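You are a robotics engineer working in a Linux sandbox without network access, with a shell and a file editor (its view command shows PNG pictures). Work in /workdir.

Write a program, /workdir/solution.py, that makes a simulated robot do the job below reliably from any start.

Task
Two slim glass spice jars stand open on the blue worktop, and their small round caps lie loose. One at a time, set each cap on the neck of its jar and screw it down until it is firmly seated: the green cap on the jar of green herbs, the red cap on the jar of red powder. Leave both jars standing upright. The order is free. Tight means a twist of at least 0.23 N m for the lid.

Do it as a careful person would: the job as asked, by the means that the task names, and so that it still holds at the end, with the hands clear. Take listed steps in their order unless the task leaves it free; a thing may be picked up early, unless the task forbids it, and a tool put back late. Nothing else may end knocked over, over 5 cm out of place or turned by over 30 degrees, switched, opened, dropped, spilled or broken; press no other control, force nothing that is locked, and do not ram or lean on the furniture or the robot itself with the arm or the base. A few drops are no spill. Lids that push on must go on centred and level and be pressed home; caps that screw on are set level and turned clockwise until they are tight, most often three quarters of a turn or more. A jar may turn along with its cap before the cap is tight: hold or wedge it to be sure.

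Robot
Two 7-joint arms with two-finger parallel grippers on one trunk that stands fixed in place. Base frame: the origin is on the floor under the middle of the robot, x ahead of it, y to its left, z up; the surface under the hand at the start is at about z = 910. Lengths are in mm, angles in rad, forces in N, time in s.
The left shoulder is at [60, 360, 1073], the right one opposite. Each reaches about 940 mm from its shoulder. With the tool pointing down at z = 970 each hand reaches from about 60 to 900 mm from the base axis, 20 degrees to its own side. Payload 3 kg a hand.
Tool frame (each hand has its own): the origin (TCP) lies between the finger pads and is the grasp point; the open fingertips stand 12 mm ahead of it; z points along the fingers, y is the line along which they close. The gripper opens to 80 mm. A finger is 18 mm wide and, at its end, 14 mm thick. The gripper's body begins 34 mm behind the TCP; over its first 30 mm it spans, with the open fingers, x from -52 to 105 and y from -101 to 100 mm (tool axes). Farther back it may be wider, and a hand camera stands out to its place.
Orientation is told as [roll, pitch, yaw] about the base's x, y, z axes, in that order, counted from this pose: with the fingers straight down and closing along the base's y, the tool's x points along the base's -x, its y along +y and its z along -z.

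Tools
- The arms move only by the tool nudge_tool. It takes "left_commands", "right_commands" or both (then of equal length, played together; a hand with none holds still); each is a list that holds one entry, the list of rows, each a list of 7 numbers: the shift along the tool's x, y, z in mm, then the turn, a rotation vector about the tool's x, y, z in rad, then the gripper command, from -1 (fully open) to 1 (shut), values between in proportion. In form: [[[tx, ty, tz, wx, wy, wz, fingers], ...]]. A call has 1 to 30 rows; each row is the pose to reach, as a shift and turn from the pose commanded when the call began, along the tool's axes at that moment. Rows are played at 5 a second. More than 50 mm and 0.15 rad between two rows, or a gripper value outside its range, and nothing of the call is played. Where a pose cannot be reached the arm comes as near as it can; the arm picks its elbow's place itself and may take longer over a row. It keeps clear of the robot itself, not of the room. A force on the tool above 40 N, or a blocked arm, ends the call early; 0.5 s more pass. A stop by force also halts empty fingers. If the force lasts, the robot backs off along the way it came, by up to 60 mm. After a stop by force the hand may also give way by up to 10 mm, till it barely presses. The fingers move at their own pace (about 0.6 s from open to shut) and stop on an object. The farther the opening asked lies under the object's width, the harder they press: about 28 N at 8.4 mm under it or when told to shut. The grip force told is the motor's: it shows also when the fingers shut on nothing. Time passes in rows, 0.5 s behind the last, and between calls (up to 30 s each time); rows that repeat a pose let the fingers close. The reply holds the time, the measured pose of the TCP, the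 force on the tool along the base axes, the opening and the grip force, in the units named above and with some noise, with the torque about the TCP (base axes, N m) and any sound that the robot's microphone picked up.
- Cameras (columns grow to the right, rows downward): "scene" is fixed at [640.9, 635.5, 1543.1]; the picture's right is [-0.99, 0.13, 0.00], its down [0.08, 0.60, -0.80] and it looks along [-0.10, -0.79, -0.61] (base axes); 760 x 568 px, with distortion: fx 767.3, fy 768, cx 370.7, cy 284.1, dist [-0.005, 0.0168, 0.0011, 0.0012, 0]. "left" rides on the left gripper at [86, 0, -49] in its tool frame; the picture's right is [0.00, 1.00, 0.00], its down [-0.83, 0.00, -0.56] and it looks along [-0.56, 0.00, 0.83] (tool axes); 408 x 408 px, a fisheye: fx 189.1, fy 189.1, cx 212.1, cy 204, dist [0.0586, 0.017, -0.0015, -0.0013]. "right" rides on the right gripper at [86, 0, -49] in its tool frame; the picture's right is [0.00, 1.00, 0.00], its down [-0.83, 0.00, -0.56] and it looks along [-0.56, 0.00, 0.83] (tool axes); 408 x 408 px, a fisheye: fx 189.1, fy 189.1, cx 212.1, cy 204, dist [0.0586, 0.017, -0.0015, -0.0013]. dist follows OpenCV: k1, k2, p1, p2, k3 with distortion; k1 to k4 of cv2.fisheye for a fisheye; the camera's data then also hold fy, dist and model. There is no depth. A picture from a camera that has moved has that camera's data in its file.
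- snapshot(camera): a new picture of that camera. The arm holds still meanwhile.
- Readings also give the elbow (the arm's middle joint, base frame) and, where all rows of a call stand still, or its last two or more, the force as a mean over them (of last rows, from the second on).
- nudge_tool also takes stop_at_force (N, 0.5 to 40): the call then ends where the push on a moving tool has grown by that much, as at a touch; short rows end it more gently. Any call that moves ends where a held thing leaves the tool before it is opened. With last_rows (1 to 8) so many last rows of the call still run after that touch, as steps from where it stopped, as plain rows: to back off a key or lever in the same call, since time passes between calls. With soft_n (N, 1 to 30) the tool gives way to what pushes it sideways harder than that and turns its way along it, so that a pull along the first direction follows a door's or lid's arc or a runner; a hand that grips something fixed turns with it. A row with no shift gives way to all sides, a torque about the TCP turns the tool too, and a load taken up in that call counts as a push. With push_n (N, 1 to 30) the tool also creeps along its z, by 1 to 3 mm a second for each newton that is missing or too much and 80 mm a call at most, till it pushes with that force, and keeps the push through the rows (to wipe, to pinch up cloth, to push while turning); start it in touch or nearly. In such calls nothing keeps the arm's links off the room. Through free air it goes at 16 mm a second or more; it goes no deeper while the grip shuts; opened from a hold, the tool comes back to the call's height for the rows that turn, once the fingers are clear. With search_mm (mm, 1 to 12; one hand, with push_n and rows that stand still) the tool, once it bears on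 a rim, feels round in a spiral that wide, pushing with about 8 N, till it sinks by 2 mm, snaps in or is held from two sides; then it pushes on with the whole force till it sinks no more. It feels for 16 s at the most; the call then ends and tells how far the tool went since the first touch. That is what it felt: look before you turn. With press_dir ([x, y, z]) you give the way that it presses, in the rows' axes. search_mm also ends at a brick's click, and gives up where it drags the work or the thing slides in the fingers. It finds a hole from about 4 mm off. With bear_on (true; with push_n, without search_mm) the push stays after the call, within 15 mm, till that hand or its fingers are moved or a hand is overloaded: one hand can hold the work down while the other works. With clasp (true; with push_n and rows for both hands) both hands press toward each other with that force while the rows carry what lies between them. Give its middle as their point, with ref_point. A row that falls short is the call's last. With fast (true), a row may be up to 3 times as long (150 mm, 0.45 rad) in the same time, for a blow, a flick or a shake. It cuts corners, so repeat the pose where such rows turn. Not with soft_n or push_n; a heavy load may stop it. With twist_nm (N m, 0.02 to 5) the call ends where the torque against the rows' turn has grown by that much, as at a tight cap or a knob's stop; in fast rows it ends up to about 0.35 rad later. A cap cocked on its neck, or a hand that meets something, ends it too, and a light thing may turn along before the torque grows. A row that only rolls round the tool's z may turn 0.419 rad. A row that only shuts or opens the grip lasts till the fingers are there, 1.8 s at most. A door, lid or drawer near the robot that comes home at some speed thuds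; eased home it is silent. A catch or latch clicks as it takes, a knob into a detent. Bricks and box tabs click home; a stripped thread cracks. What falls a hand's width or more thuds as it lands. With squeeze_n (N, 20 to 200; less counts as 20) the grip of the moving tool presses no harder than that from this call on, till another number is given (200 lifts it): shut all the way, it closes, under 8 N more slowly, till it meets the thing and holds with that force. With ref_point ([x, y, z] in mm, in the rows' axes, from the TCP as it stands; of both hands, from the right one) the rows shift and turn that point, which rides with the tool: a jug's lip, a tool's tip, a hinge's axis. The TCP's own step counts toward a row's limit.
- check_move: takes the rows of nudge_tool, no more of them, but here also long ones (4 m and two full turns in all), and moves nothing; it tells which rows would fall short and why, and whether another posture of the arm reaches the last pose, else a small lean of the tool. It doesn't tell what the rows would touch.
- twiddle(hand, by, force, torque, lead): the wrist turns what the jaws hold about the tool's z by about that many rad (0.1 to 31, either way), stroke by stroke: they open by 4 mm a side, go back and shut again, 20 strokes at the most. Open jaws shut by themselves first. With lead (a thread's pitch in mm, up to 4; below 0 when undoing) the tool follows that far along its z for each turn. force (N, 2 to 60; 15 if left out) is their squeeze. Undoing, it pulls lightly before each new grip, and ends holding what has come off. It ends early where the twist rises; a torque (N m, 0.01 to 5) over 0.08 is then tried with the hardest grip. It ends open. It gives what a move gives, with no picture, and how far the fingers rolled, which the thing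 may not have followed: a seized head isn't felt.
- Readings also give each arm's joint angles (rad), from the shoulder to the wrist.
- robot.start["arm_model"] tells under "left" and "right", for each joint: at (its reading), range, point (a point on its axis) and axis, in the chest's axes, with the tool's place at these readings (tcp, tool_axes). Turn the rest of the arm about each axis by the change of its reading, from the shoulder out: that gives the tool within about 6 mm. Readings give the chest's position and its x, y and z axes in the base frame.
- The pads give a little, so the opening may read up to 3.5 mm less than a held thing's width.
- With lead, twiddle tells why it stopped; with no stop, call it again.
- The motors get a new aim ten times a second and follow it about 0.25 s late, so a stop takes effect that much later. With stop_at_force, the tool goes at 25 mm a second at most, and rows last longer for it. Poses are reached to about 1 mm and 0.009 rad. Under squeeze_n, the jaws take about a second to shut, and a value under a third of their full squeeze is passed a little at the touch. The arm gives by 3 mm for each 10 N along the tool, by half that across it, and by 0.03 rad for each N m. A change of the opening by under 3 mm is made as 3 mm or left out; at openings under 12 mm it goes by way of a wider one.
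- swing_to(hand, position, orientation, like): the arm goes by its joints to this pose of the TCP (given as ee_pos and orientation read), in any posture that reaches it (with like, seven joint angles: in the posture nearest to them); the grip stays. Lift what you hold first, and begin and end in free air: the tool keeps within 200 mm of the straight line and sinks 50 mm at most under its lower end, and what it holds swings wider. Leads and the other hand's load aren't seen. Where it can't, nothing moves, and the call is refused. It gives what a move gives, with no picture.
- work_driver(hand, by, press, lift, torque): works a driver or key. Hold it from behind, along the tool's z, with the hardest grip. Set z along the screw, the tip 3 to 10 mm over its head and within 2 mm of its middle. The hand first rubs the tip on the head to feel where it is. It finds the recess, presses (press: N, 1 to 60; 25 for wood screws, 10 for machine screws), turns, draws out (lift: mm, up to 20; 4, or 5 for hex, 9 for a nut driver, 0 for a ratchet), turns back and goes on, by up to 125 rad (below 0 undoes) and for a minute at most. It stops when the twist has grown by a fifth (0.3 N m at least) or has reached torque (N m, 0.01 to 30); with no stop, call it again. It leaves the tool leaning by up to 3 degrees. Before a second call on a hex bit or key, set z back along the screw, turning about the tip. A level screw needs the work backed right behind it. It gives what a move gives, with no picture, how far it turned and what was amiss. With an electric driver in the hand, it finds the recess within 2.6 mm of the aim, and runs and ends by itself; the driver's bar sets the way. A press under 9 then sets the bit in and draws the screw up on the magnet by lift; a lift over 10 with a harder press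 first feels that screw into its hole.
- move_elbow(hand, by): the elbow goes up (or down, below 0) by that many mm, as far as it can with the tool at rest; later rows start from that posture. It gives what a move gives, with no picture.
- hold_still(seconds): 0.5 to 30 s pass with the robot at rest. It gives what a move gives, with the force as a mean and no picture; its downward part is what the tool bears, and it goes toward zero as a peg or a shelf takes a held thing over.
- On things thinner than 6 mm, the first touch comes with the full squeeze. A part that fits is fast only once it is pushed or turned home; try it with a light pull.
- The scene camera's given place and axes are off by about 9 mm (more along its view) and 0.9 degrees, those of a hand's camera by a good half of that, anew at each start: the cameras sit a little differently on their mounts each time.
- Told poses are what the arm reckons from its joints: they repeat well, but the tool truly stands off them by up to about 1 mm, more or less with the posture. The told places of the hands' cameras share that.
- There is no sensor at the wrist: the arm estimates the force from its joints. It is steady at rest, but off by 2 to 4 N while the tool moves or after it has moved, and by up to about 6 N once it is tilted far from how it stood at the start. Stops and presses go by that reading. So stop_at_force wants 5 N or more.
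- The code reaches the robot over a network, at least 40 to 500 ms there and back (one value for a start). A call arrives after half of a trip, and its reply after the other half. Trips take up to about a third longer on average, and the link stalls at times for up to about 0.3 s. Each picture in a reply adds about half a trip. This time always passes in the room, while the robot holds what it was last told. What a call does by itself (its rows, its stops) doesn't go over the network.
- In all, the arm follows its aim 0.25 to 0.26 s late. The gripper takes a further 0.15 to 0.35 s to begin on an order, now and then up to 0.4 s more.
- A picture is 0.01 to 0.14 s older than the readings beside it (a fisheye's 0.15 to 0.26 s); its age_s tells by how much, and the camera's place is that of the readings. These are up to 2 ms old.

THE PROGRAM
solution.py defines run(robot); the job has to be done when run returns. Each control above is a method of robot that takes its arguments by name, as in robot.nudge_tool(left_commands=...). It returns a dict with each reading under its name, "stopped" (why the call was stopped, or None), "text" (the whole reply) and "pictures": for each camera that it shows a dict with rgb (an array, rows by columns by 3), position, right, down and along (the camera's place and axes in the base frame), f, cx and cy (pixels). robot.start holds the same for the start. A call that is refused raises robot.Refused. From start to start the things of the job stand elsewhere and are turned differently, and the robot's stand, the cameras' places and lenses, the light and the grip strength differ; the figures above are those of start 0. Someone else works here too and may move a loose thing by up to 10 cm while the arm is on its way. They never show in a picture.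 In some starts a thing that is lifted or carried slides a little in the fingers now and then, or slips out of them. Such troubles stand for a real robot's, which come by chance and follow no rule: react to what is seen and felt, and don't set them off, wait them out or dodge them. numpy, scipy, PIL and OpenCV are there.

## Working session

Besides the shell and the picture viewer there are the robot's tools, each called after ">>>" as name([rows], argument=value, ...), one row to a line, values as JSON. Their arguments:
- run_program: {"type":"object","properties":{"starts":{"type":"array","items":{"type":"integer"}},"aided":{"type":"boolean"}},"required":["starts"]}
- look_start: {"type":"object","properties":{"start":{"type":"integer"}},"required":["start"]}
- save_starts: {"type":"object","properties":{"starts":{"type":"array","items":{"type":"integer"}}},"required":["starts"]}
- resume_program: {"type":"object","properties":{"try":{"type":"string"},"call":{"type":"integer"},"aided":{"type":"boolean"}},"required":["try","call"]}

Start 0 reads:
time: 0.0
left_ee_pos: [498.9, 274.8, 1247.5]
left_orientation: [0.002, 0.0, -0.002]
left_ft_force: [0.0, 0.0, 0.0]
left_torque: [0.0, 0.0, 0.0]
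left_width: 80.1
left_grip_force: 0.1
left_joint angles: [0.075, -0.349, 0.094, 1.986, 0.031, 1.503, 0.162]
left_elbow: [29.1, 355.2, 1398.1]
right_ee_pos: [666.8, -159.3, 1179.6]
right_orientation: [0.0, 0.0, 0.0]
right_ft_force: [0.0, 0.0, 0.0]
right_torque: [0.0, 0.0, 0.0]
right_width: 80.1
right_grip_force: 0.1
right_joint angles: [0.251, 0.255, 0.08, 1.456, -0.021, 1.431, 0.332]
right_elbow: [213.1, -314.1, 1357.9]
chest position: [-0.1, -0.0, 1073.1]
chest axes: [[1.0, -0.0002, 0.0], [0.0002, 1.0, 0.0], [0.0, 0.0, 1.0]]
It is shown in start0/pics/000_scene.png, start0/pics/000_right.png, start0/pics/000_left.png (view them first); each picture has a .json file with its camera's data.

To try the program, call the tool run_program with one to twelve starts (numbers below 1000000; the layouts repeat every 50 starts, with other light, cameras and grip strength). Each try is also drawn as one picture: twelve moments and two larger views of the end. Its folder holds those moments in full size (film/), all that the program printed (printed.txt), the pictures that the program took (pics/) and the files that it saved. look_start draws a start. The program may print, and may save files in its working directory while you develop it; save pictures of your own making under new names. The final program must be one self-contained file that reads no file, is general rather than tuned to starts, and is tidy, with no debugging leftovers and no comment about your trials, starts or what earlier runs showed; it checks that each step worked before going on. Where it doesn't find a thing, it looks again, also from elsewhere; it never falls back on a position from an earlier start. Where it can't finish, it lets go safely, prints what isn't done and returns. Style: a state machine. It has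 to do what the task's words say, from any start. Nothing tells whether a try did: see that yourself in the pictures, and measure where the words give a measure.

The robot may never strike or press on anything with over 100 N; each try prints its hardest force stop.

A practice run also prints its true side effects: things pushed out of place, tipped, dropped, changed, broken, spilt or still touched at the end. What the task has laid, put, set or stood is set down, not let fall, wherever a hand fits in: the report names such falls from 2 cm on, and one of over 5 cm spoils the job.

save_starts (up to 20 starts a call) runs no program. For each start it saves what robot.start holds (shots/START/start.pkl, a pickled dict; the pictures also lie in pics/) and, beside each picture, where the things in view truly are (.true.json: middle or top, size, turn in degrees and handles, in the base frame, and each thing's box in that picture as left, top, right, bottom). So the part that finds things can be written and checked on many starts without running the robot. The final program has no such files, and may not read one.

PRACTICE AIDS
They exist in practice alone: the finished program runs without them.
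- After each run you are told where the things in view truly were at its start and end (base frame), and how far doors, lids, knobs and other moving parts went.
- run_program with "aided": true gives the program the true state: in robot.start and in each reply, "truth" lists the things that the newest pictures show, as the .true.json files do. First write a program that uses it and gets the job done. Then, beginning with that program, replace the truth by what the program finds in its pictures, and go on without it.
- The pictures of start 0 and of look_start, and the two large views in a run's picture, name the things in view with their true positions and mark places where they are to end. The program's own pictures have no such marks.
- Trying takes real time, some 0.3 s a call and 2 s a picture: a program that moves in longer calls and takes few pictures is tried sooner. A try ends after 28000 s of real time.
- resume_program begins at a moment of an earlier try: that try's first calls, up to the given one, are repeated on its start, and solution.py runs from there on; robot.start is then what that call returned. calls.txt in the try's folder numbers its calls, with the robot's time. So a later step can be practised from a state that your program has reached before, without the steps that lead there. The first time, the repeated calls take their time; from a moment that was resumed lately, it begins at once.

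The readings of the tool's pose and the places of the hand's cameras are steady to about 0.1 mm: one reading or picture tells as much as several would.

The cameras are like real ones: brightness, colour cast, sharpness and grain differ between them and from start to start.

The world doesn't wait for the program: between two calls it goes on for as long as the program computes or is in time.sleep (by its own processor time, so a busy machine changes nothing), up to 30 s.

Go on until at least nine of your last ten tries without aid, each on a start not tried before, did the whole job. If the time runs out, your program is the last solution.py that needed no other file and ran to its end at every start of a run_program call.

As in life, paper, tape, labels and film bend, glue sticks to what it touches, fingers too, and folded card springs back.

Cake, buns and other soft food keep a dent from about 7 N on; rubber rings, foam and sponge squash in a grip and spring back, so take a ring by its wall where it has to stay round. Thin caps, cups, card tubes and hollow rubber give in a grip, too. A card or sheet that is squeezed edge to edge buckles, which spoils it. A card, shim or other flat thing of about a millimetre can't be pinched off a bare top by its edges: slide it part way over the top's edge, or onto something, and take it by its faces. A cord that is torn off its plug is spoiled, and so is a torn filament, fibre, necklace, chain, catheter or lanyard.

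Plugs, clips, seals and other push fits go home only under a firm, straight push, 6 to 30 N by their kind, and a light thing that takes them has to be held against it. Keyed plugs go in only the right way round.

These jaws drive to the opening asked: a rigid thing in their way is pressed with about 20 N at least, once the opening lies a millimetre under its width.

```bash
cd /workdir; ls -laR . | head -50; cat start0/pics/*.json; nproc; free -g; python3 -c "import cv2, numpy, scipy; print(cv2.__version__, numpy.__version__, scipy.__version__)"
```

```text
.:
total 16
drwxr-xr-x  4 agent agent 4096 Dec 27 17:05 .
drwxr-xr-x 22 root  root  4096 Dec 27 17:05 ..
drwxr-xr-x  2 agent agent 4096 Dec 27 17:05 pics
drwxr-xr-x  3 agent agent 4096 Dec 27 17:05 start0

./pics:
total 8
drwxr-xr-x 2 agent agent 4096 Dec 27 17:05 .
drwxr-xr-x 4 agent agent 4096 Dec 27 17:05 ..

./start0:
total 12
drwxr-xr-x 3 agent agent 4096 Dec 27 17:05 .
drwxr-xr-x 4 agent agent 4096 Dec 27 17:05 ..
drwxr-xr-x 2 agent agent 4096 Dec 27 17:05 pics

./start0/pics:
total 1160
drwxr-xr-x 2 agent agent   4096 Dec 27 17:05 .
drwxr-xr-x 3 agent agent   4096 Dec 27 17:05 ..
-rw-r--r-- 1 agent agent    268 Jan  1  1970 000_left.json
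-rw-r--r-- 1 agent agent 231478 Jan  1  1970 000_left.png
-rw-r--r-- 1 agent agent    272 Jan  1  1970 000_right.json
-rw-r--r-- 1 agent agent 232342 Jan  1  1970 000_right.png
-rw-r--r-- 1 agent agent    273 Jan  1  1970 000_scene.json
-rw-r--r-- 1 agent agent 697958 Jan  1  1970 000_scene.png
{"position": [412.7, 276.7, 1295.9], "right": [0.001, 1.0, 0.0005], "down": [0.8259, -0.001, 0.5639], "along": [0.5639, -0.0002, -0.8259], "f": 189.1, "cx": 212.1, "cy": 204.0, "fy": 189.1, "dist": [0.0586, 0.017, -0.0015, -0.0013], "model": "fisheye", "age_s": 0.179}{"position": [581.2, -159.8, 1227.9], "right": [-0.0004, 1.0, -0.0005], "down": [0.8259, 0.0006, 0.5637], "along": [0.5637, -0.0003, -0.8259], "f": 189.1, "cx": 212.1, "cy": 204.0, "fy": 189.1, "dist": [0.0586, 0.017, -0.0015, -0.0013], "model": "fisheye", "age_s": 0.226}{"position": [640.9, 635.5, 1543.1], "right": [-0.9917, 0.1284, 0.0], "down": [0.0779, 0.6013, -0.7952], "along": [-0.1021, -0.7886, -0.6063], "f": 767.3, "cx": 370.7, "cy": 284.1, "fy": 768.0, "dist": [-0.005, 0.0168, 0.0011, 0.0012, 0], "model": "radial", "age_s": 0.072}2
               total        used        free      shared  buff/cache   available
Mem:               3           0           3           0           0           3
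Swap:              0           0           0
4.12.0 2.3.5 1.16.1
```

View /workdir/start0/pics/000_scene.png

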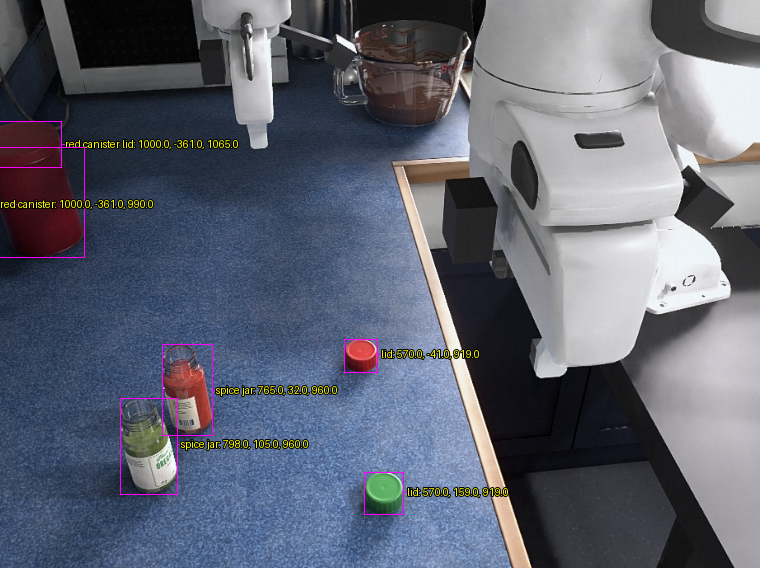

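View /workdir/start0/pics/000_right.png

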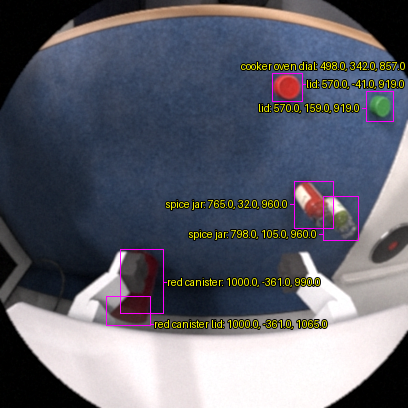

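View /workdir/start0/pics/000_left.png

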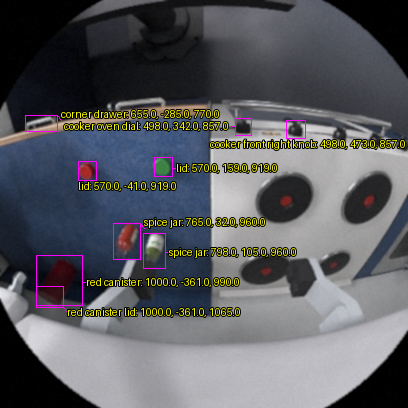

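>>> save_starts(starts=[0,1,2,3,4,5,6,7,8,9,10,11,12,13,14,15,16,17,18,19])

```text
shots/0: start.pkl, pics/000_scene.true.json, pics/000_right.true.json, pics/000_left.true.json
shots/1: start.pkl, pics/000_scene.true.json, pics/000_right.true.json, pics/000_left.true.json
shots/2: start.pkl, pics/000_scene.true.json, pics/000_right.true.json, pics/000_left.true.json
shots/3: start.pkl, pics/000_scene.true.json, pics/000_right.true.json, pics/000_left.true.json
shots/4: start.pkl, pics/000_scene.true.json, pics/000_right.true.json, pics/000_left.true.json
shots/5: start.pkl, pics/000_scene.true.json, pics/000_right.true.json, pics/000_left.true.json
shots/6: start.pkl, pics/000_scene.true.json, pics/000_right.true.json, pics/000_left.true.json
shots/7: start.pkl, pics/000_scene.true.json, pics/000_right.true.json, pics/000_left.true.json
shots/8: start.pkl, pics/000_scene.true.json, pics/000_right.true.json, pics/000_left.true.json
shots/9: start.pkl, pics/000_scene.true.json, pics/000_right.true.json, pics/000_left.true.json
shots/10: start.pkl, pics/000_scene.true.json, pics/000_right.true.json, pics/000_left.true.json
shots/11: start.pkl, pics/000_scene.true.json, pics/000_right.true.json, pics/000_left.true.json
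shots/12: start.pkl, pics/000_scene.true.json, pics/000_right.true.json, pics/000_left.true.json
shots/13: start.pkl, pics/000_scene.true.json, pics/000_right.true.json, pics/000_left.true.json
shots/14: start.pkl, pics/000_scene.true.json, pics/000_right.true.json, pics/000_left.true.json
shots/15: start.pkl, pics/000_scene.true.json, pics/000_right.true.json, pics/000_left.true.json
shots/16: start.pkl, pics/000_scene.true.json, pics/000_right.true.json, pics/000_left.true.json
shots/17: start.pkl, pics/000_scene.true.json, pics/000_right.true.json, pics/000_left.true.json
shots/18: start.pkl, pics/000_scene.true.json, pics/000_right.true.json, pics/000_left.true.json
shots/19: start.pkl, pics/000_scene.true.json, pics/000_right.true.json, pics/000_left.true.json
```

```bash
cd /workdir; ls -R shots/0; cat shots/0/pics/000_scene.true.json; echo; cat shots/0/pics/000_left.true.json; python3 -c "
import pickle,numpy as np
s=pickle.load(open('shots/0/start.pkl','rb'))
for k,v in s.items():
    if k=='pictures':
        for c,p in v.items():
            print(c,{a:(b if a!='rgb' else b.shape) for a,b in p.items()})
    else: print(k,':',v)
"
```

```text
shots/0:
pics
start.pkl

shots/0/pics:
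000_left.json
000_left.png
000_left.true.json
000_right.json
000_right.png
000_right.true.json
000_scene.json
000_scene.png
000_scene.true.json
{"time_s": 0.0, "things": [{"name": "spice jar", "centre": [798.0, 105.0, 960.0], "size": [43.0, 43.0, 100.0], "yaw": -117.0, "tilt": 0, "foot_top_z": [910.0, 1010.0], "box": [120, 398, 177, 494]}, {"name": "spice jar", "centre": [765.0, 32.0, 960.0], "size": [43.0, 43.0, 100.0], "yaw": 79.0, "tilt": 0, "foot_top_z": [910.0, 1010.0], "box": [162, 344, 212, 435]}, {"name": "lid", "centre": [570.0, -41.0, 919.0], "size": [39.0, 39.0, 18.0], "yaw": -90.0, "tilt": 0, "foot_top_z": [910.0, 928.0], "box": [344, 339, 377, 372]}, {"name": "lid", "centre": [570.0, 159.0, 919.0], "size": [39.0, 39.0, 18.0], "yaw": -90.0, "tilt": 0, "foot_top_z": [910.0, 928.0], "box": [364, 472, 403, 514]}, {"name": "cooker oven dial", "centre": [498.0, 342.0, 857.0], "handles": [[498.0, 342.0, 857.0]], "moves": "turns", "axis": [1.0, 0.0, 0.0], "pivot": [512.0, 342.0, 857.0], "now": 0.0, "shut_open": [0.0, 260.0]}, {"name": "red canister lid", "centre": [1000.0, -361.0, 1065.0], "size": [108.0, 106.0, 16.0], "yaw": -90.0, "tilt": 0, "foot_top_z": [1057.0, 1073.0], "box": [-20, 121, 61, 167]}, {"name": "corner drawer", "centre": [655.0, -285.0, 770.0], "handles": [[433.0, -285.0, 792.0]], "moves": "slides", "axis": [-1.0, 0.0, 0.0], "now": 0.0, "shut_open": [0.0, 380.0]}, {"name": "cooker front right knob", "centre": [498.0, 473.0, 857.0], "handles": [[498.0, 473.0, 857.0]], "moves": "turns", "axis": [-1.0, 0.0, 0.0], "pivot": [512.0, 473.0, 857.0], "now": 180.0, "shut_open": [180.0, 0.0]}, {"name": "red canister", "centre": [1000.0, -361.0, 990.0], "size": [100.0, 100.0, 160.0], "yaw": -90.0, "tilt": 0, "foot_top_z": [910.0, 1070.0], "box": [-17, 147, 84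, 257]}]}
{"time_s": 0.0, "things": [{"name": "spice jar", "centre": [798.0, 105.0, 960.0], "size": [43.0, 43.0, 100.0], "yaw": -117.0, "tilt": 0, "foot_top_z": [910.0, 1010.0], "box": [143, 233, 165, 268]}, {"name": "spice jar", "centre": [765.0, 32.0, 960.0], "size": [43.0, 43.0, 100.0], "yaw": 79.0, "tilt": 0, "foot_top_z": [910.0, 1010.0], "box": [113, 223, 140, 259]}, {"name": "lid", "centre": [570.0, -41.0, 919.0], "size": [39.0, 39.0, 18.0], "yaw": -90.0, "tilt": 0, "foot_top_z": [910.0, 928.0], "box": [78, 161, 96, 180]}, {"name": "lid", "centre": [570.0, 159.0, 919.0], "size": [39.0, 39.0, 18.0], "yaw": -90.0, "tilt": 0, "foot_top_z": [910.0, 928.0], "box": [154, 157, 172, 176]}, {"name": "cooker oven dial", "centre": [498.0, 342.0, 857.0], "handles": [[498.0, 342.0, 857.0]], "moves": "turns", "axis": [1.0, 0.0, 0.0], "pivot": [512.0, 342.0, 857.0], "now": 0.0, "shut_open": [0.0, 260.0], "box": [235, 118, 251, 135]}, {"name": "red canister lid", "centre": [1000.0, -361.0, 1065.0], "size": [108.0, 106.0, 16.0], "yaw": -90.0, "tilt": 0, "foot_top_z": [1057.0, 1073.0], "box": [36, 286, 63, 307]}, {"name": "corner drawer", "centre": [655.0, -285.0, 770.0], "handles": [[433.0, -285.0, 792.0]], "moves": "slides", "axis": [-1.0, 0.0, 0.0], "now": 0.0, "shut_open": [0.0, 380.0], "box": [25, 115, 57, 131]}, {"name": "cooker front right knob", "centre": [498.0, 473.0, 857.0], "handles": [[498.0, 473.0, 857.0]], "moves": "turns", "axis": [-1.0, 0.0, 0.0], "pivot": [512.0, 473.0, 857.0], "now": 180.0, "shut_open": [180.0, 0.0], "box": [286, 120, 305, 138]}, {"name": "red canister", "centre": [1000.0, -361.0, 990.0], "size": [100.0, 100.0, 160.0], "yaw": -90.0, "tilt": 0, "foot_top_z": [910.0, 1070.0], "box": [36, 255, 82, 305]}]}stopped : None
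text : time: 0.0
left_ee_pos: [498.9, 274.8, 1247.5]
left_orientation: [0.002, 0.0, -0.002]
left_ft_force: [0.0, 0.0, 0.0]
left_torque: [0.0, 0.0, 0.0]
left_width: 80.1
left_grip_force: 0.1
left_joint angles: [0.075, -0.349, 0.094, 1.986, 0.031, 1.503, 0.162]
left_elbow: [29.1, 355.2, 1398.1]
right_ee_pos: [666.8, -159.3, 1179.6]
right_orientation: [0.0, 0.0, 0.0]
right_ft_force: [0.0, 0.0, 0.0]
right_torque: [0.0, 0.0, 0.0]
right_width: 80.1
right_grip_force: 0.1
right_joint angles: [0.251, 0.255, 0.08, 1.456, -0.021, 1.431, 0.332]
right_elbow: [213.1, -314.1, 1357.9]
chest position: [-0.1, -0.0, 1073.1]
chest axes: [[1.0, -0.0002, 0.0], [0.0002, 1.0, 0.0], [0.0, 0.0, 1.0]]
time : 0.0
left_ee_pos : [498.9, 274.8, 1247.5]
left_orientation : [0.002, 0.0, -0.002]
left_ft_force : [0.0, 0.0, 0.0]
left_torque : [0.0, 0.0, 0.0]
left_width : 80.1
left_grip_force : 0.1
left_joint angles : [0.075, -0.349, 0.094, 1.986, 0.031, 1.503, 0.162]
left_elbow : [29.1, 355.2, 1398.1]
right_ee_pos : [666.8, -159.3, 1179.6]
right_orientation : [0.0, 0.0, 0.0]
right_ft_force : [0.0, 0.0, 0.0]
right_torque : [0.0, 0.0, 0.0]
right_width : 80.1
right_grip_force : 0.1
right_joint angles : [0.251, 0.255, 0.08, 1.456, -0.021, 1.431, 0.332]
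right_elbow : [213.1, -314.1, 1357.9]
chest position : [-0.1, -0.0, 1073.1]
chest axes : [[1.0, -0.0002, 0.0], [0.0002, 1.0, 0.0], [0.0, 0.0, 1.0]]
scene {'position': array([ 640.9,  635.5, 1543.1]), 'right': array([-0.9917,  0.1284,  0.    ]), 'down': array([ 0.0779,  0.6013, -0.7952]), 'along': array([-0.1021, -0.7886, -0.6063]), 'f': 767.3, 'cx': 370.7, 'cy': 284.1, 'fy': 768.0, 'dist': array([-0.005 ,  0.0168,  0.0011,  0.0012,  0.    ]), 'model': 'radial', 'age_s': 0.072, 'rgb': (568, 760, 3)}
right {'position': array([ 581.2, -159.8, 1227.9]), 'right': array([-4.e-04,  1.e+00, -5.e-04]), 'down': array([8.259e-01, 6.000e-04, 5.637e-01]), 'along': array([ 5.637e-01, -3.000e-04, -8.259e-01]), 'f': 189.1, 'cx': 212.1, 'cy': 204.0, 'fy': 189.1, 'dist': array([ 0.0586,  0.017 , -0.0015, -0.0013]), 'model': 'fisheye', 'age_s': 0.226, 'rgb': (408, 408, 3)}
left {'position': array([ 412.7,  276.7, 1295.9]), 'right': array([1.e-03, 1.e+00, 5.e-04]), 'down': array([ 0.8259, -0.001 ,  0.5639]), 'along': array([ 5.639e-01, -2.000e-04, -8.259e-01]), 'f': 189.1, 'cx': 212.1, 'cy': 204.0, 'fy': 189.1, 'dist': array([ 0.0586,  0.017 , -0.0015, -0.0013]), 'model': 'fisheye', 'age_s': 0.179, 'rgb': (408, 408, 3)}
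arm_model : {'left': {'at': [0.07592, -0.34854, 0.09512, 1.98566, 0.03142, 1.50308, 0.16197], 'range': [[-2.86234, 2.86234], [-1.72788, 1.72788], [-2.86234, 2.86234], [0.10472, 3.03687], [-2.86234, 2.86234], [-0.57596, 3.12414], [-3.64774, 2.07694]], 'point': [[60.0, 360.0, 0.0], [60.0, 360.0, 0.0], [-47.6, 368.2, 297.0], [28.8, 354.5, 325.0], [411.9, 288.7, 381.4], [411.9, 288.7, 381.4], [498.7, 274.6, 274.4]], 'axis': [[0.0, 0.0, -1.0], [0.0758, 0.9971, 0.0], [0.3406, -0.0259, -0.9399], [0.1645, 0.9858, 0.0324], [-0.9845, 0.162, 0.0676], [0.1625, 0.9867, 0.0011], [-0.0003, -0.0011, 1.0]], 'slides': [False, False, False, False, False, False, False], 'tcp': [498.7, 274.7, 174.4], 'tool_axes': [[-1.0, 0.0012, -0.0003], [0.0012, 1.0, 0.0011], [0.0003, 0.0011, -1.0]]}, 'right': {'at': [0.25185, 0.25517, 0.07994, 1.4556, -0.02042, 1.43134, 0.33179], 'range': [[-2.86234, 2.86234], [-1.72788, 1.72788], [-2.86234, 2.86234], [0.10472, 3.03687], [-2.86234, 2.86234], [-0.57596, 3.12414], [-3.64774, 2.07694]], 'point': [[60.0, -360.0, 0.0], [60.0, -360.0, 0.0], [137.2, -340.1, 305.8], [212.6, -313.9, 285.0], [583.5, -187.8, 313.5], [583.5, -187.8, 313.5], [666.8, -159.1, 206.5]], 'axis': [[0.0, 0.0, 1.0], [-0.2493, 0.9684, 0.0], [0.2444, 0.0629, 0.9676], [-0.3233, 0.9461, 0.0201], [0.9362, 0.3229, -0.1386], [-0.326, 0.9454, 0.0], [0.0003, 0.0001, -1.0]], 'slides': [False, False, False, False, False, False, False], 'tcp': [666.8, -159.1, 106.5], 'tool_axes': [[-1.0, -0.0003, -0.0003], [-0.0003, 1.0, 0.0001], [0.0003, 0.0001, -1.0]]}}
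```

>>> save_starts(starts=[20,21,22,23,24,25,26,27,28,29,30,31,32,33,34,35,36,37,38,39])

```text
shots/20: start.pkl, pics/000_scene.true.json, pics/000_right.true.json, pics/000_left.true.json
shots/21: start.pkl, pics/000_scene.true.json, pics/000_right.true.json, pics/000_left.true.json
shots/22: start.pkl, pics/000_scene.true.json, pics/000_right.true.json, pics/000_left.true.json
shots/23: start.pkl, pics/000_scene.true.json, pics/000_right.true.json, pics/000_left.true.json
shots/24: start.pkl, pics/000_scene.true.json, pics/000_right.true.json, pics/000_left.true.json
shots/25: start.pkl, pics/000_scene.true.json, pics/000_right.true.json, pics/000_left.true.json
shots/26: start.pkl, pics/000_scene.true.json, pics/000_right.true.json, pics/000_left.true.json
shots/27: start.pkl, pics/000_scene.true.json, pics/000_right.true.json, pics/000_left.true.json
shots/28: start.pkl, pics/000_scene.true.json, pics/000_right.true.json, pics/000_left.true.json
shots/29: start.pkl, pics/000_scene.true.json, pics/000_right.true.json, pics/000_left.true.json
shots/30: start.pkl, pics/000_scene.true.json, pics/000_right.true.json, pics/000_left.true.json
shots/31: start.pkl, pics/000_scene.true.json, pics/000_right.true.json, pics/000_left.true.json
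shots/32: start.pkl, pics/000_scene.true.json, pics/000_right.true.json, pics/000_left.true.json
shots/33: start.pkl, pics/000_scene.true.json, pics/000_right.true.json, pics/000_left.true.json
shots/34: start.pkl, pics/000_scene.true.json, pics/000_right.true.json, pics/000_left.true.json
shots/35: start.pkl, pics/000_scene.true.json, pics/000_right.true.json, pics/000_left.true.json
shots/36: start.pkl, pics/000_scene.true.json, pics/000_right.true.json, pics/000_left.true.json
shots/37: start.pkl, pics/000_scene.true.json, pics/000_right.true.json, pics/000_left.true.json
shots/38: start.pkl, pics/000_scene.true.json, pics/000_right.true.json, pics/000_left.true.json
shots/39: start.pkl, pics/000_scene.true.json, pics/000_right.true.json, pics/000_left.true.json
```

```bash
cd /workdir; mkdir -p dev; cat > dev/list.py <<'E'
import pickle,json,glob,os,numpy as np
for i in sorted(int(d) for d in os.listdir('shots')):
    s=pickle.load(open(f'shots/{i}/start.pkl','rb'))
    th={}
    for f in glob.glob(f'shots/{i}/pics/*.true.json'):
        for t in json.load(open(f))['things']:
            th[(t['name'],tuple(t['centre']))]=t
    j=[(k[1],t['size'][0],t['size'][2],t['tilt']) for k,t in th.items() if k[0]=='spice jar']
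    l=[(k[1],t['size'][0],t['size'][2],t['tilt']) for k,t in th.items() if k[0]=='lid']
    o=[(k[0],k[1]) for k,t in th.items() if k[0] not in('lid','spice jar') and 'size' in t]
    print(i,'J',j,'\n   L',l,'\n   O',o,'\n   ',s['left_ee_pos'],s['right_ee_pos'],s['left_orientation'],s['right_orientation'],s['pictures']['scene']['position'],s['chest position'])
E
python3 dev/list.py
```

```text
0 J [((798.0, 105.0, 960.0), 43.0, 100.0, 0), ((765.0, 32.0, 960.0), 43.0, 100.0, 0)] 
   L [((570.0, -41.0, 919.0), 39.0, 18.0, 0), ((570.0, 159.0, 919.0), 39.0, 18.0, 0)] 
   O [('red canister lid', (1000.0, -361.0, 1065.0)), ('red canister', (1000.0, -361.0, 990.0))] 
    [498.9, 274.8, 1247.5] [666.8, -159.3, 1179.6] [0.002, 0.0, -0.002] [0.0, 0.0, 0.0] [ 640.9  635.5 1543.1] [-0.1, -0.0, 1073.1]
1 J [((561.0, 24.0, 960.0), 43.0, 100.0, 0), ((669.0, -95.0, 960.0), 43.0, 100.0, 0)] 
   L [((468.0, 20.0, 919.0), 39.0, 18.0, 0), ((468.0, -180.0, 919.0), 39.0, 18.0, 0)] 
   O [] 
    [602.8, 193.5, 1153.7] [531.6, -242.5, 1236.8] [0.0, 0.0, 0.0] [0.0, 0.0, 0.0] [ 605.4  -53.3 1813.3] [0.0, -0.1, 1073.0]
2 J [((703.0, -282.0, 960.0), 43.0, 100.0, 0), ((855.0, -414.0, 960.0), 43.0, 100.0, 0)] 
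   L [((620.0, -106.0, 919.0), 39.0, 18.0, 0), ((620.0, -306.0, 919.0), 39.0, 18.0, 0)] 
   O [] 
    [485.0, 1.2, 1204.7] [360.2, -367.0, 1191.6] [0.0, 0.0, 0.0] [0.0, 0.0, 0.0] [ 648.7 -284.6 1897.5] [0.1, -0.2, 1072.9]
3 J [((547.0, -54.0, 960.0), 43.0, 100.0, 0), ((490.0, -267.0, 960.0), 43.0, 100.0, 0)] 
   L [((467.0, -180.0, 919.0), 39.0, 18.0, 0), ((467.0, 20.0, 919.0), 39.0, 18.0, 0)] 
   O [('batter bowl', (377.0, -711.0, 978.0))] 
    [534.7, 28.3, 1251.1] [422.4, -379.3, 1174.4] [0.0, 0.0, 0.0] [0.0, 0.0, 0.0] [ 399.6  438.7 1556.2] [0.1, -0.1, 1072.9]
4 J [((711.0, 227.0, 960.0), 43.0, 100.0, 0), ((769.0, -58.0, 960.0), 43.0, 100.0, 0)] 
   L [((570.0, -60.0, 919.0), 39.0, 18.0, 0), ((570.0, 140.0, 919.0), 39.0, 18.0, 0)] 
   O [] 
    [576.9, 343.7, 1178.4] [541.0, -162.1, 1187.2] [0.0, 0.002, -0.002] [0.0, 0.002, -0.002] [ 281.9  207.7 1796.8] [0.1, 0.0, 1073.0]
5 J [((728.0, 166.0, 960.0), 43.0, 100.0, 0), ((766.0, 71.0, 960.0), 43.0, 100.0, 0)] 
   L [((570.0, -11.0, 919.0), 39.0, 18.0, 0), ((570.0, 189.0, 919.0), 39.0, 18.0, 0)] 
   O [] 
    [533.2, 407.9, 1175.7] [526.5, -78.5, 1156.7] [0.0, 0.0, 0.0] [0.0, 0.0, -0.002] [ 638.8  213.4 1864.4] [-0.1, -0.1, 1073.0]
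6 J [((498.0, -143.0, 960.0), 43.0, 100.0, 0), ((482.0, -311.0, 960.0), 43.0, 100.0, 0)] 
   L [((570.0, 100.0, 919.0), 39.0, 18.0, 0), ((570.0, -100.0, 919.0), 39.0, 18.0, 0)] 
   O [] 
    [484.4, 27.0, 1222.2] [508.8, -388.4, 1247.7] [0.0, 0.0, 0.0] [0.0, 0.0, 0.0] [ 740.3  363.9 1620.4] [-0.2, -0.0, 1072.9]
7 J [((642.0, -27.0, 960.0), 43.0, 100.0, 0), ((728.0, -175.0, 960.0), 43.0, 100.0, 0)] 
   L [((520.0, 138.0, 919.0), 39.0, 18.0, 0), ((520.0, -62.0, 919.0), 39.0, 18.0, 0)] 
   O [] 
    [503.4, 130.6, 1222.6] [500.9, -229.4, 1245.1] [-0.002, 0.0, 0.0] [0.0, 0.0, 0.0] [ 664.3  548.7 1569.5] [-0.0, 0.1, 1073.1]
8 J [((481.0, -261.0, 960.0), 43.0, 100.0, 0), ((699.0, -411.0, 960.0), 43.0, 100.0, 0)] 
   L [((570.0, -59.0, 919.0), 39.0, 18.0, 0), ((570.0, -259.0, 919.0), 39.0, 18.0, 0)] 
   O [('batter bowl', (427.0, -710.0, 978.0)), ('baking sheet', (101.0, -699.0, 915.0))] 
    [483.9, -23.7, 1188.9] [383.7, -520.3, 1166.4] [0.002, 0.002, -0.005] [0.002, 0.0, -0.002] [-191.1 -543.4 1262.8] [0.0, 0.1, 1073.2]
9 J [((754.0, -1.0, 960.0), 43.0, 100.0, 0), ((687.0, -29.0, 960.0), 43.0, 100.0, 0)] 
   L [((520.0, -67.0, 919.0), 39.0, 18.0, 0), ((520.0, 133.0, 919.0), 39.0, 18.0, 0)] 
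   O [] 
    [602.0, 257.7, 1236.2] [489.1, -237.4, 1142.1] [0.0, 0.0, 0.0] [0.0, 0.0, 0.0] [ 165.9  493.4 1518.4] [0.1, 0.1, 1072.8]
10 J [((761.0, -133.0, 960.0), 43.0, 100.0, 0), ((760.0, -237.0, 960.0), 43.0, 100.0, 0)] 
   L [((635.0, 20.0, 919.0), 39.0, 18.0, 0), ((635.0, -180.0, 919.0), 39.0, 18.0, 0)] 
   O [('batter bowl', (427.0, -710.0, 978.0))] 
    [584.0, 97.5, 1158.6] [553.6, -392.2, 1151.9] [0.002, -0.002, -0.004] [0.0, 0.0, 0.0] [ 559.4 -262.  1842.6] [0.2, 0.1, 1073.1]
11 J [((798.0, 11.0, 960.0), 43.0, 100.0, 0), ((617.0, -240.0, 960.0), 43.0, 100.0, 0)] 
   L [((520.0, 157.0, 919.0), 39.0, 18.0, 0), ((520.0, -43.0, 919.0), 39.0, 18.0, 0)] 
   O [('red canister lid', (950.0, -363.0, 1065.0)), ('red canister', (950.0, -363.0, 990.0))] 
    [676.1, 156.3, 1180.6] [607.8, -329.1, 1207.8] [0.0, 0.0, 0.0] [0.0, 0.0, 0.0] [ 526.9  730.1 1281. ] [0.0, 0.0, 1073.0]
12 J [((895.0, -245.0, 960.0), 43.0, 100.0, 0), ((639.0, -345.0, 960.0), 43.0, 100.0, 0)] 
   L [((661.0, -30.0, 919.0), 39.0, 18.0, 0), ((661.0, -230.0, 919.0), 39.0, 18.0, 0)] 
   O [] 
    [615.3, 97.6, 1161.7] [410.3, -362.7, 1185.7] [0.0, 0.0, 0.0] [0.002, 0.002, -0.002] [ 651.8 -341.9 1867.3] [-0.0, 0.0, 1073.1]
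13 J [((623.0, -105.0, 960.0), 43.0, 100.0, 0), ((686.0, -216.0, 960.0), 43.0, 100.0, 0)] 
   L [((620.0, -243.0, 919.0), 39.0, 18.0, 0), ((620.0, -43.0, 919.0), 39.0, 18.0, 0)] 
   O [('batter bowl', (477.0, -710.0, 978.0))] 
    [558.7, 39.1, 1251.0] [575.1, -361.9, 1143.1] [0.001, 0.0, 0.0] [0.0, 0.0, 0.0] [ 718.5  364.5 1522.7] [0.2, 0.0, 1073.1]
14 J [((751.0, -265.0, 960.0), 43.0, 100.0, 0), ((696.0, -518.0, 960.0), 43.0, 100.0, 0)] 
   L [((570.0, -29.0, 919.0), 39.0, 18.0, 0), ((570.0, -229.0, 919.0), 39.0, 18.0, 0)] 
   O [('batter bowl', (427.0, -711.0, 978.0))] 
    [485.2, 5.2, 1190.6] [402.3, -401.2, 1141.3] [0.0, -0.002, -0.002] [0.0, 0.002, 0.0] [ 442.5  445.4 1557.9] [0.1, 0.2, 1073.1]
15 J [((504.0, -297.0, 960.0), 43.0, 100.0, 0), ((660.0, -346.0, 960.0), 43.0, 100.0, 0)] 
   L [((516.0, -30.0, 919.0), 39.0, 18.0, 0), ((516.0, -230.0, 919.0), 39.0, 18.0, 0)] 
   O [('batter bowl', (427.0, -760.0, 978.0))] 
    [591.2, 12.3, 1201.0] [439.8, -453.0, 1140.6] [0.0, 0.0, 0.0] [0.002, 0.002, 0.0] [ 379.6  545.9 1330. ] [0.0, -0.1, 1073.1]
16 J [((423.0, -77.0, 960.0), 43.0, 100.0, 0), ((519.0, -159.0, 960.0), 43.0, 100.0, 0)] 
   L [((520.0, 115.0, 919.0), 39.0, 18.0, 0), ((520.0, -85.0, 919.0), 39.0, 18.0, 0)] 
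   O [] 
    [521.7, 97.7, 1142.3] [541.7, -288.2, 1220.6] [0.003, 0.003, -0.001] [0.0, 0.0, 0.001] [ 293.2 -580.  1643.9] [-0.1, 0.0, 1072.9]
17 J [((748.0, 134.0, 960.0), 43.0, 100.0, 0), ((764.0, 11.0, 960.0), 43.0, 100.0, 0)] 
   L [((620.0, 197.0, 919.0), 39.0, 18.0, 0), ((620.0, -3.0, 919.0), 39.0, 18.0, 0)] 
   O [] 
    [583.1, 379.8, 1161.6] [499.5, -189.4, 1196.3] [0.0, 0.0, -0.002] [0.0, 0.0, 0.001] [ 677.5  675.9 1569.8] [0.1, 0.1, 1073.0]
18 J [((725.0, -141.0, 960.0), 43.0, 100.0, 0), ((662.0, -326.0, 960.0), 43.0, 100.0, 0)] 
   L [((561.0, -230.0, 919.0), 39.0, 18.0, 0), ((561.0, -30.0, 919.0), 39.0, 18.0, 0)] 
   O [] 
    [554.3, 24.5, 1251.1] [487.5, -355.1, 1157.8] [0.0, 0.0, 0.0] [0.0, 0.0, -0.004] [ 681.9 -341.6 1810.6] [-0.1, 0.1, 1073.1]
19 J [((658.0, 3.0, 960.0), 43.0, 100.0, 0), ((723.0, -264.0, 960.0), 43.0, 100.0, 0)] 
   L [((442.0, 20.0, 919.0), 39.0, 18.0, 0), ((442.0, -180.0, 919.0), 39.0, 18.0, 0)] 
   O [('red canister lid', (872.0, -500.0, 1065.0)), ('red canister', (872.0, -500.0, 990.0))] 
    [536.9, 135.9, 1165.1] [543.6, -381.3, 1233.5] [0.0, -0.002, 0.0] [0.0, -0.002, 0.0] [ 336.3 1009.4 2126.2] [-0.0, -0.1, 1072.9]
20 J [((642.0, 151.0, 960.0), 43.0, 100.0, 0), ((631.0, -38.0, 960.0), 43.0, 100.0, 0)] 
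   L [((520.0, -19.0, 919.0), 39.0, 18.0, 0), ((520.0, 181.0, 919.0), 39.0, 18.0, 0)] 
   O [('red canister lid', (950.0, -339.0, 1065.0)), ('red canister', (950.0, -339.0, 990.0))] 
    [494.5, 336.2, 1236.6] [646.3, -148.6, 1158.6] [0.0, 0.0, 0.0] [0.0, 0.0, 0.0] [ 585.6  185.3 1837.4] [-0.0, -0.0, 1073.0]
21 J [((701.0, -95.0, 960.0), 43.0, 100.0, 0), ((696.0, -225.0, 960.0), 43.0, 100.0, 0)] 
   L [((527.0, 20.0, 919.0), 39.0, 18.0, 0), ((527.0, -180.0, 919.0), 39.0, 18.0, 0)] 
   O [('red canister lid', (957.0, -500.0, 1065.0))] 
    [582.9, 119.6, 1208.8] [588.5, -345.4, 1186.4] [0.0, 0.0, 0.0] [0.002, 0.0, 0.0] [ 740.4 -147.2 1806. ] [-0.0, -0.1, 1072.7]
22 J [((615.0, -27.0, 960.0), 43.0, 100.0, 0), ((584.0, -318.0, 960.0), 43.0, 100.0, 0)] 
   L [((520.0, 91.0, 919.0), 39.0, 18.0, 0), ((520.0, -109.0, 919.0), 39.0, 18.0, 0)] 
   O [] 
    [580.2, 112.7, 1232.3] [503.6, -311.1, 1224.8] [0.0, 0.0, 0.0] [0.0, 0.0, 0.0] [ 584.   -64.  1848.6] [-0.2, -0.0, 1073.1]
23 J [((561.0, -84.0, 960.0), 43.0, 100.0, 0), ((777.0, -262.0, 960.0), 43.0, 100.0, 0)] 
   L [((601.0, 20.0, 919.0), 39.0, 18.0, 0), ((601.0, -180.0, 919.0), 39.0, 18.0, 0)] 
   O [] 
    [649.3, 139.5, 1216.1] [431.2, -337.0, 1244.0] [0.0, 0.0, 0.0] [0.0, -0.002, -0.002] [ 301.6 -162.7 1824.6] [-0.0, -0.0, 1073.2]
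24 J [((673.0, -15.0, 960.0), 43.0, 100.0, 0), ((470.0, -257.0, 960.0), 43.0, 100.0, 0)] 
   L [((570.0, 80.0, 919.0), 39.0, 18.0, 0), ((570.0, -120.0, 919.0), 39.0, 18.0, 0)] 
   O [('batter bowl', (427.0, -760.0, 978.0))] 
    [501.8, 149.0, 1227.9] [541.6, -420.3, 1204.7] [0.0, -0.002, 0.0] [0.0, 0.0, 0.0] [ 426.7  -31.8 1850.3] [0.0, 0.0, 1072.8]
25 J [((740.0, -133.0, 960.0), 43.0, 100.0, 0), ((425.0, -178.0, 960.0), 43.0, 100.0, 0)] 
   L [((521.0, 20.0, 919.0), 39.0, 18.0, 0), ((521.0, -180.0, 919.0), 39.0, 18.0, 0)] 
   O [] 
    [523.4, 107.6, 1162.2] [417.3, -311.7, 1241.5] [0.0, 0.0, 0.0] [0.0, 0.0, 0.0] [ 448.6 -151.  1861.5] [0.0, 0.1, 1072.9]
26 J [((634.0, 42.0, 960.0), 43.0, 100.0, 0), ((602.0, -223.0, 960.0), 43.0, 100.0, 0)] 
   L [((520.0, -233.0, 919.0), 39.0, 18.0, 0), ((520.0, -33.0, 919.0), 39.0, 18.0, 0)] 
   O [('batter bowl', (377.0, -711.0, 978.0))] 
    [648.1, 198.7, 1168.2] [503.0, -375.0, 1175.5] [0.0, 0.0, -0.002] [0.0, 0.0, 0.0] [ 303.   575.  1492.1] [0.1, -0.1, 1073.1]
27 J [((483.0, -185.0, 960.0), 43.0, 100.0, 0), ((602.0, -328.0, 960.0), 43.0, 100.0, 0)] 
   L [((409.0, 20.0, 919.0), 39.0, 18.0, 0), ((409.0, -180.0, 919.0), 39.0, 18.0, 0)] 
   O [('batter bowl', (377.0, -710.0, 978.0))] 
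    [524.5, -20.5, 1230.8] [346.8, -402.8, 1199.0] [0.0, 0.0, 0.0] [0.0, 0.0, 0.0] [ -75.3  -29.2 1513.4] [-0.2, -0.1, 1072.9]
28 J [((726.0, -36.0, 960.0), 43.0, 100.0, 0), ((765.0, -177.0, 960.0), 43.0, 100.0, 0)] 
   L [((620.0, 163.0, 919.0), 39.0, 18.0, 0), ((620.0, -37.0, 919.0), 39.0, 18.0, 0)] 
   O [('red canister lid', (1050.0, -357.0, 1065.0))] 
    [561.6, 154.2, 1150.1] [613.0, -320.3, 1165.7] [0.0, 0.0, 0.0] [0.0, 0.0, 0.0] [ 144.4 -587.2 1478.1] [0.1, 0.1, 1073.0]
29 J [((720.0, -97.0, 960.0), 43.0, 100.0, 0), ((663.0, -291.0, 960.0), 43.0, 100.0, 0)] 
   L [((466.0, -30.0, 919.0), 39.0, 18.0, 0), ((466.0, -230.0, 919.0), 39.0, 18.0, 0)] 
   O [('batter bowl', (427.0, -760.0, 978.0)), ('red canister lid', (896.0, -550.0, 1065.0))] 
    [476.0, 93.7, 1218.0] [515.1, -454.9, 1218.3] [-0.001, 0.0, 0.0] [0.0, 0.0, 0.0] [ 737.8 -214.1 1849.9] [-0.0, 0.2, 1072.9]
30 J [((551.0, -11.0, 960.0), 43.0, 100.0, 0), ((788.0, -115.0, 960.0), 43.0, 100.0, 0)] 
   L [((620.0, 69.0, 919.0), 39.0, 18.0, 0), ((620.0, -131.0, 919.0), 39.0, 18.0, 0)] 
   O [] 
    [509.2, 197.5, 1142.5] [520.7, -267.3, 1247.5] [0.0, 0.002, 0.0] [0.0, 0.0, 0.002] [ 385.5  -63.2 2175.4] [0.0, 0.1, 1073.1]
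31 J [((777.0, 3.0, 960.0), 43.0, 100.0, 0), ((809.0, -84.0, 960.0), 43.0, 100.0, 0)] 
   L [((570.0, 74.0, 919.0), 39.0, 18.0, 0), ((570.0, -126.0, 919.0), 39.0, 18.0, 0)] 
   O [] 
    [519.2, 170.3, 1161.9] [550.0, -277.7, 1190.6] [0.0, 0.0, 0.0] [-0.002, 0.0, 0.002] [ 229.9  586.8 1221.1] [-0.2, -0.0, 1073.1]
32 J [((761.0, -48.0, 960.0), 43.0, 100.0, 0), ((726.0, -286.0, 960.0), 43.0, 100.0, 0)] 
   L [((612.0, -230.0, 919.0), 39.0, 18.0, 0), ((612.0, -30.0, 919.0), 39.0, 18.0, 0)] 
   O [] 
    [482.2, 56.4, 1214.1] [448.0, -282.7, 1191.4] [0.0, 0.0, 0.0] [0.0, 0.0, 0.0] [ 493.9  480.6 1468.1] [0.1, 0.0, 1073.0]
33 J [((662.0, -193.0, 960.0), 43.0, 100.0, 0), ((527.0, -251.0, 960.0), 43.0, 100.0, 0)] 
   L [((573.0, 20.0, 919.0), 39.0, 18.0, 0), ((573.0, -180.0, 919.0), 39.0, 18.0, 0)] 
   O [('batter bowl', (477.0, -710.0, 978.0))] 
    [626.9, 76.9, 1230.1] [431.5, -404.1, 1166.3] [0.0, 0.0, 0.0] [0.0, 0.0, 0.001] [-6.0000e-01 -6.2790e+02  1.3933e+03] [-0.1, 0.1, 1072.9]
34 J [((426.0, -209.0, 960.0), 43.0, 100.0, 0), ((721.0, -238.0, 960.0), 43.0, 100.0, 0)] 
   L [((520.0, -19.0, 919.0), 39.0, 18.0, 0), ((520.0, -219.0, 919.0), 39.0, 18.0, 0)] 
   O [('batter bowl', (377.0, -710.0, 978.0))] 
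    [670.9, 105.9, 1150.7] [419.0, -407.4, 1171.6] [0.0, 0.0, -0.002] [0.0, 0.0, 0.0] [  -5.7 -674.8 1414.7] [0.0, -0.2, 1073.0]
35 J [((720.0, -72.0, 960.0), 43.0, 100.0, 0), ((551.0, -290.0, 960.0), 43.0, 100.0, 0)] 
   L [((465.0, -180.0, 919.0), 39.0, 18.0, 0), ((465.0, 20.0, 919.0), 39.0, 18.0, 0)] 
   O [] 
    [582.5, 140.5, 1228.6] [436.0, -275.0, 1174.6] [0.0, 0.0, 0.0] [0.0, 0.0, 0.001] [ 357.  -722.2 1500.9] [0.0, -0.0, 1072.9]
36 J [((575.0, -106.0, 960.0), 43.0, 100.0, 0), ((477.0, -256.0, 960.0), 43.0, 100.0, 0)] 
   L [((570.0, -14.0, 919.0), 39.0, 18.0, 0), ((570.0, -214.0, 919.0), 39.0, 18.0, 0)] 
   O [('batter bowl', (427.0, -710.0, 978.0))] 
    [333.9, 37.7, 1156.3] [459.0, -425.2, 1185.6] [0.0, 0.0, 0.0] [0.0, 0.0, 0.002] [ 762.   671.6 1623.9] [0.1, 0.0, 1072.7]
37 J [((728.0, 194.0, 960.0), 43.0, 100.0, 0), ((772.0, 43.0, 960.0), 43.0, 100.0, 0)] 
   L [((620.0, 208.0, 919.0), 39.0, 18.0, 0), ((620.0, 8.0, 919.0), 39.0, 18.0, 0)] 
   O [] 
    [495.8, 283.1, 1172.5] [542.1, -117.3, 1210.8] [0.0, 0.0, 0.0] [0.0, -0.002, 0.002] [ 662.8 -448.3 1537.2] [0.3, 0.1, 1072.9]
38 J [((728.0, 69.0, 960.0), 43.0, 100.0, 0), ((696.0, -135.0, 960.0), 43.0, 100.0, 0)] 
   L [((520.0, 144.0, 919.0), 39.0, 18.0, 0), ((520.0, -56.0, 919.0), 39.0, 18.0, 0)] 
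   O [('red canister lid', (950.0, -376.0, 1065.0))] 
    [575.5, 244.4, 1150.7] [591.3, -207.0, 1217.0] [0.0, 0.0, 0.0] [0.0, 0.0, -0.002] [ 484.5   64.9 1840. ] [0.2, -0.0, 1072.9]
39 J [((702.0, -64.0, 960.0), 43.0, 100.0, 0), ((575.0, -148.0, 960.0), 43.0, 100.0, 0)] 
   L [((520.0, 198.0, 919.0), 39.0, 18.0, 0), ((520.0, -2.0, 919.0), 39.0, 18.0, 0)] 
   O [('red canister lid', (950.0, -322.0, 1065.0))] 
    [557.2, 194.2, 1228.9] [526.2, -283.8, 1153.5] [0.0, 0.0, 0.0] [0.0, 0.0, 0.0] [ 557.  -167.9 1879.1] [0.1, -0.2, 1073.2]
```

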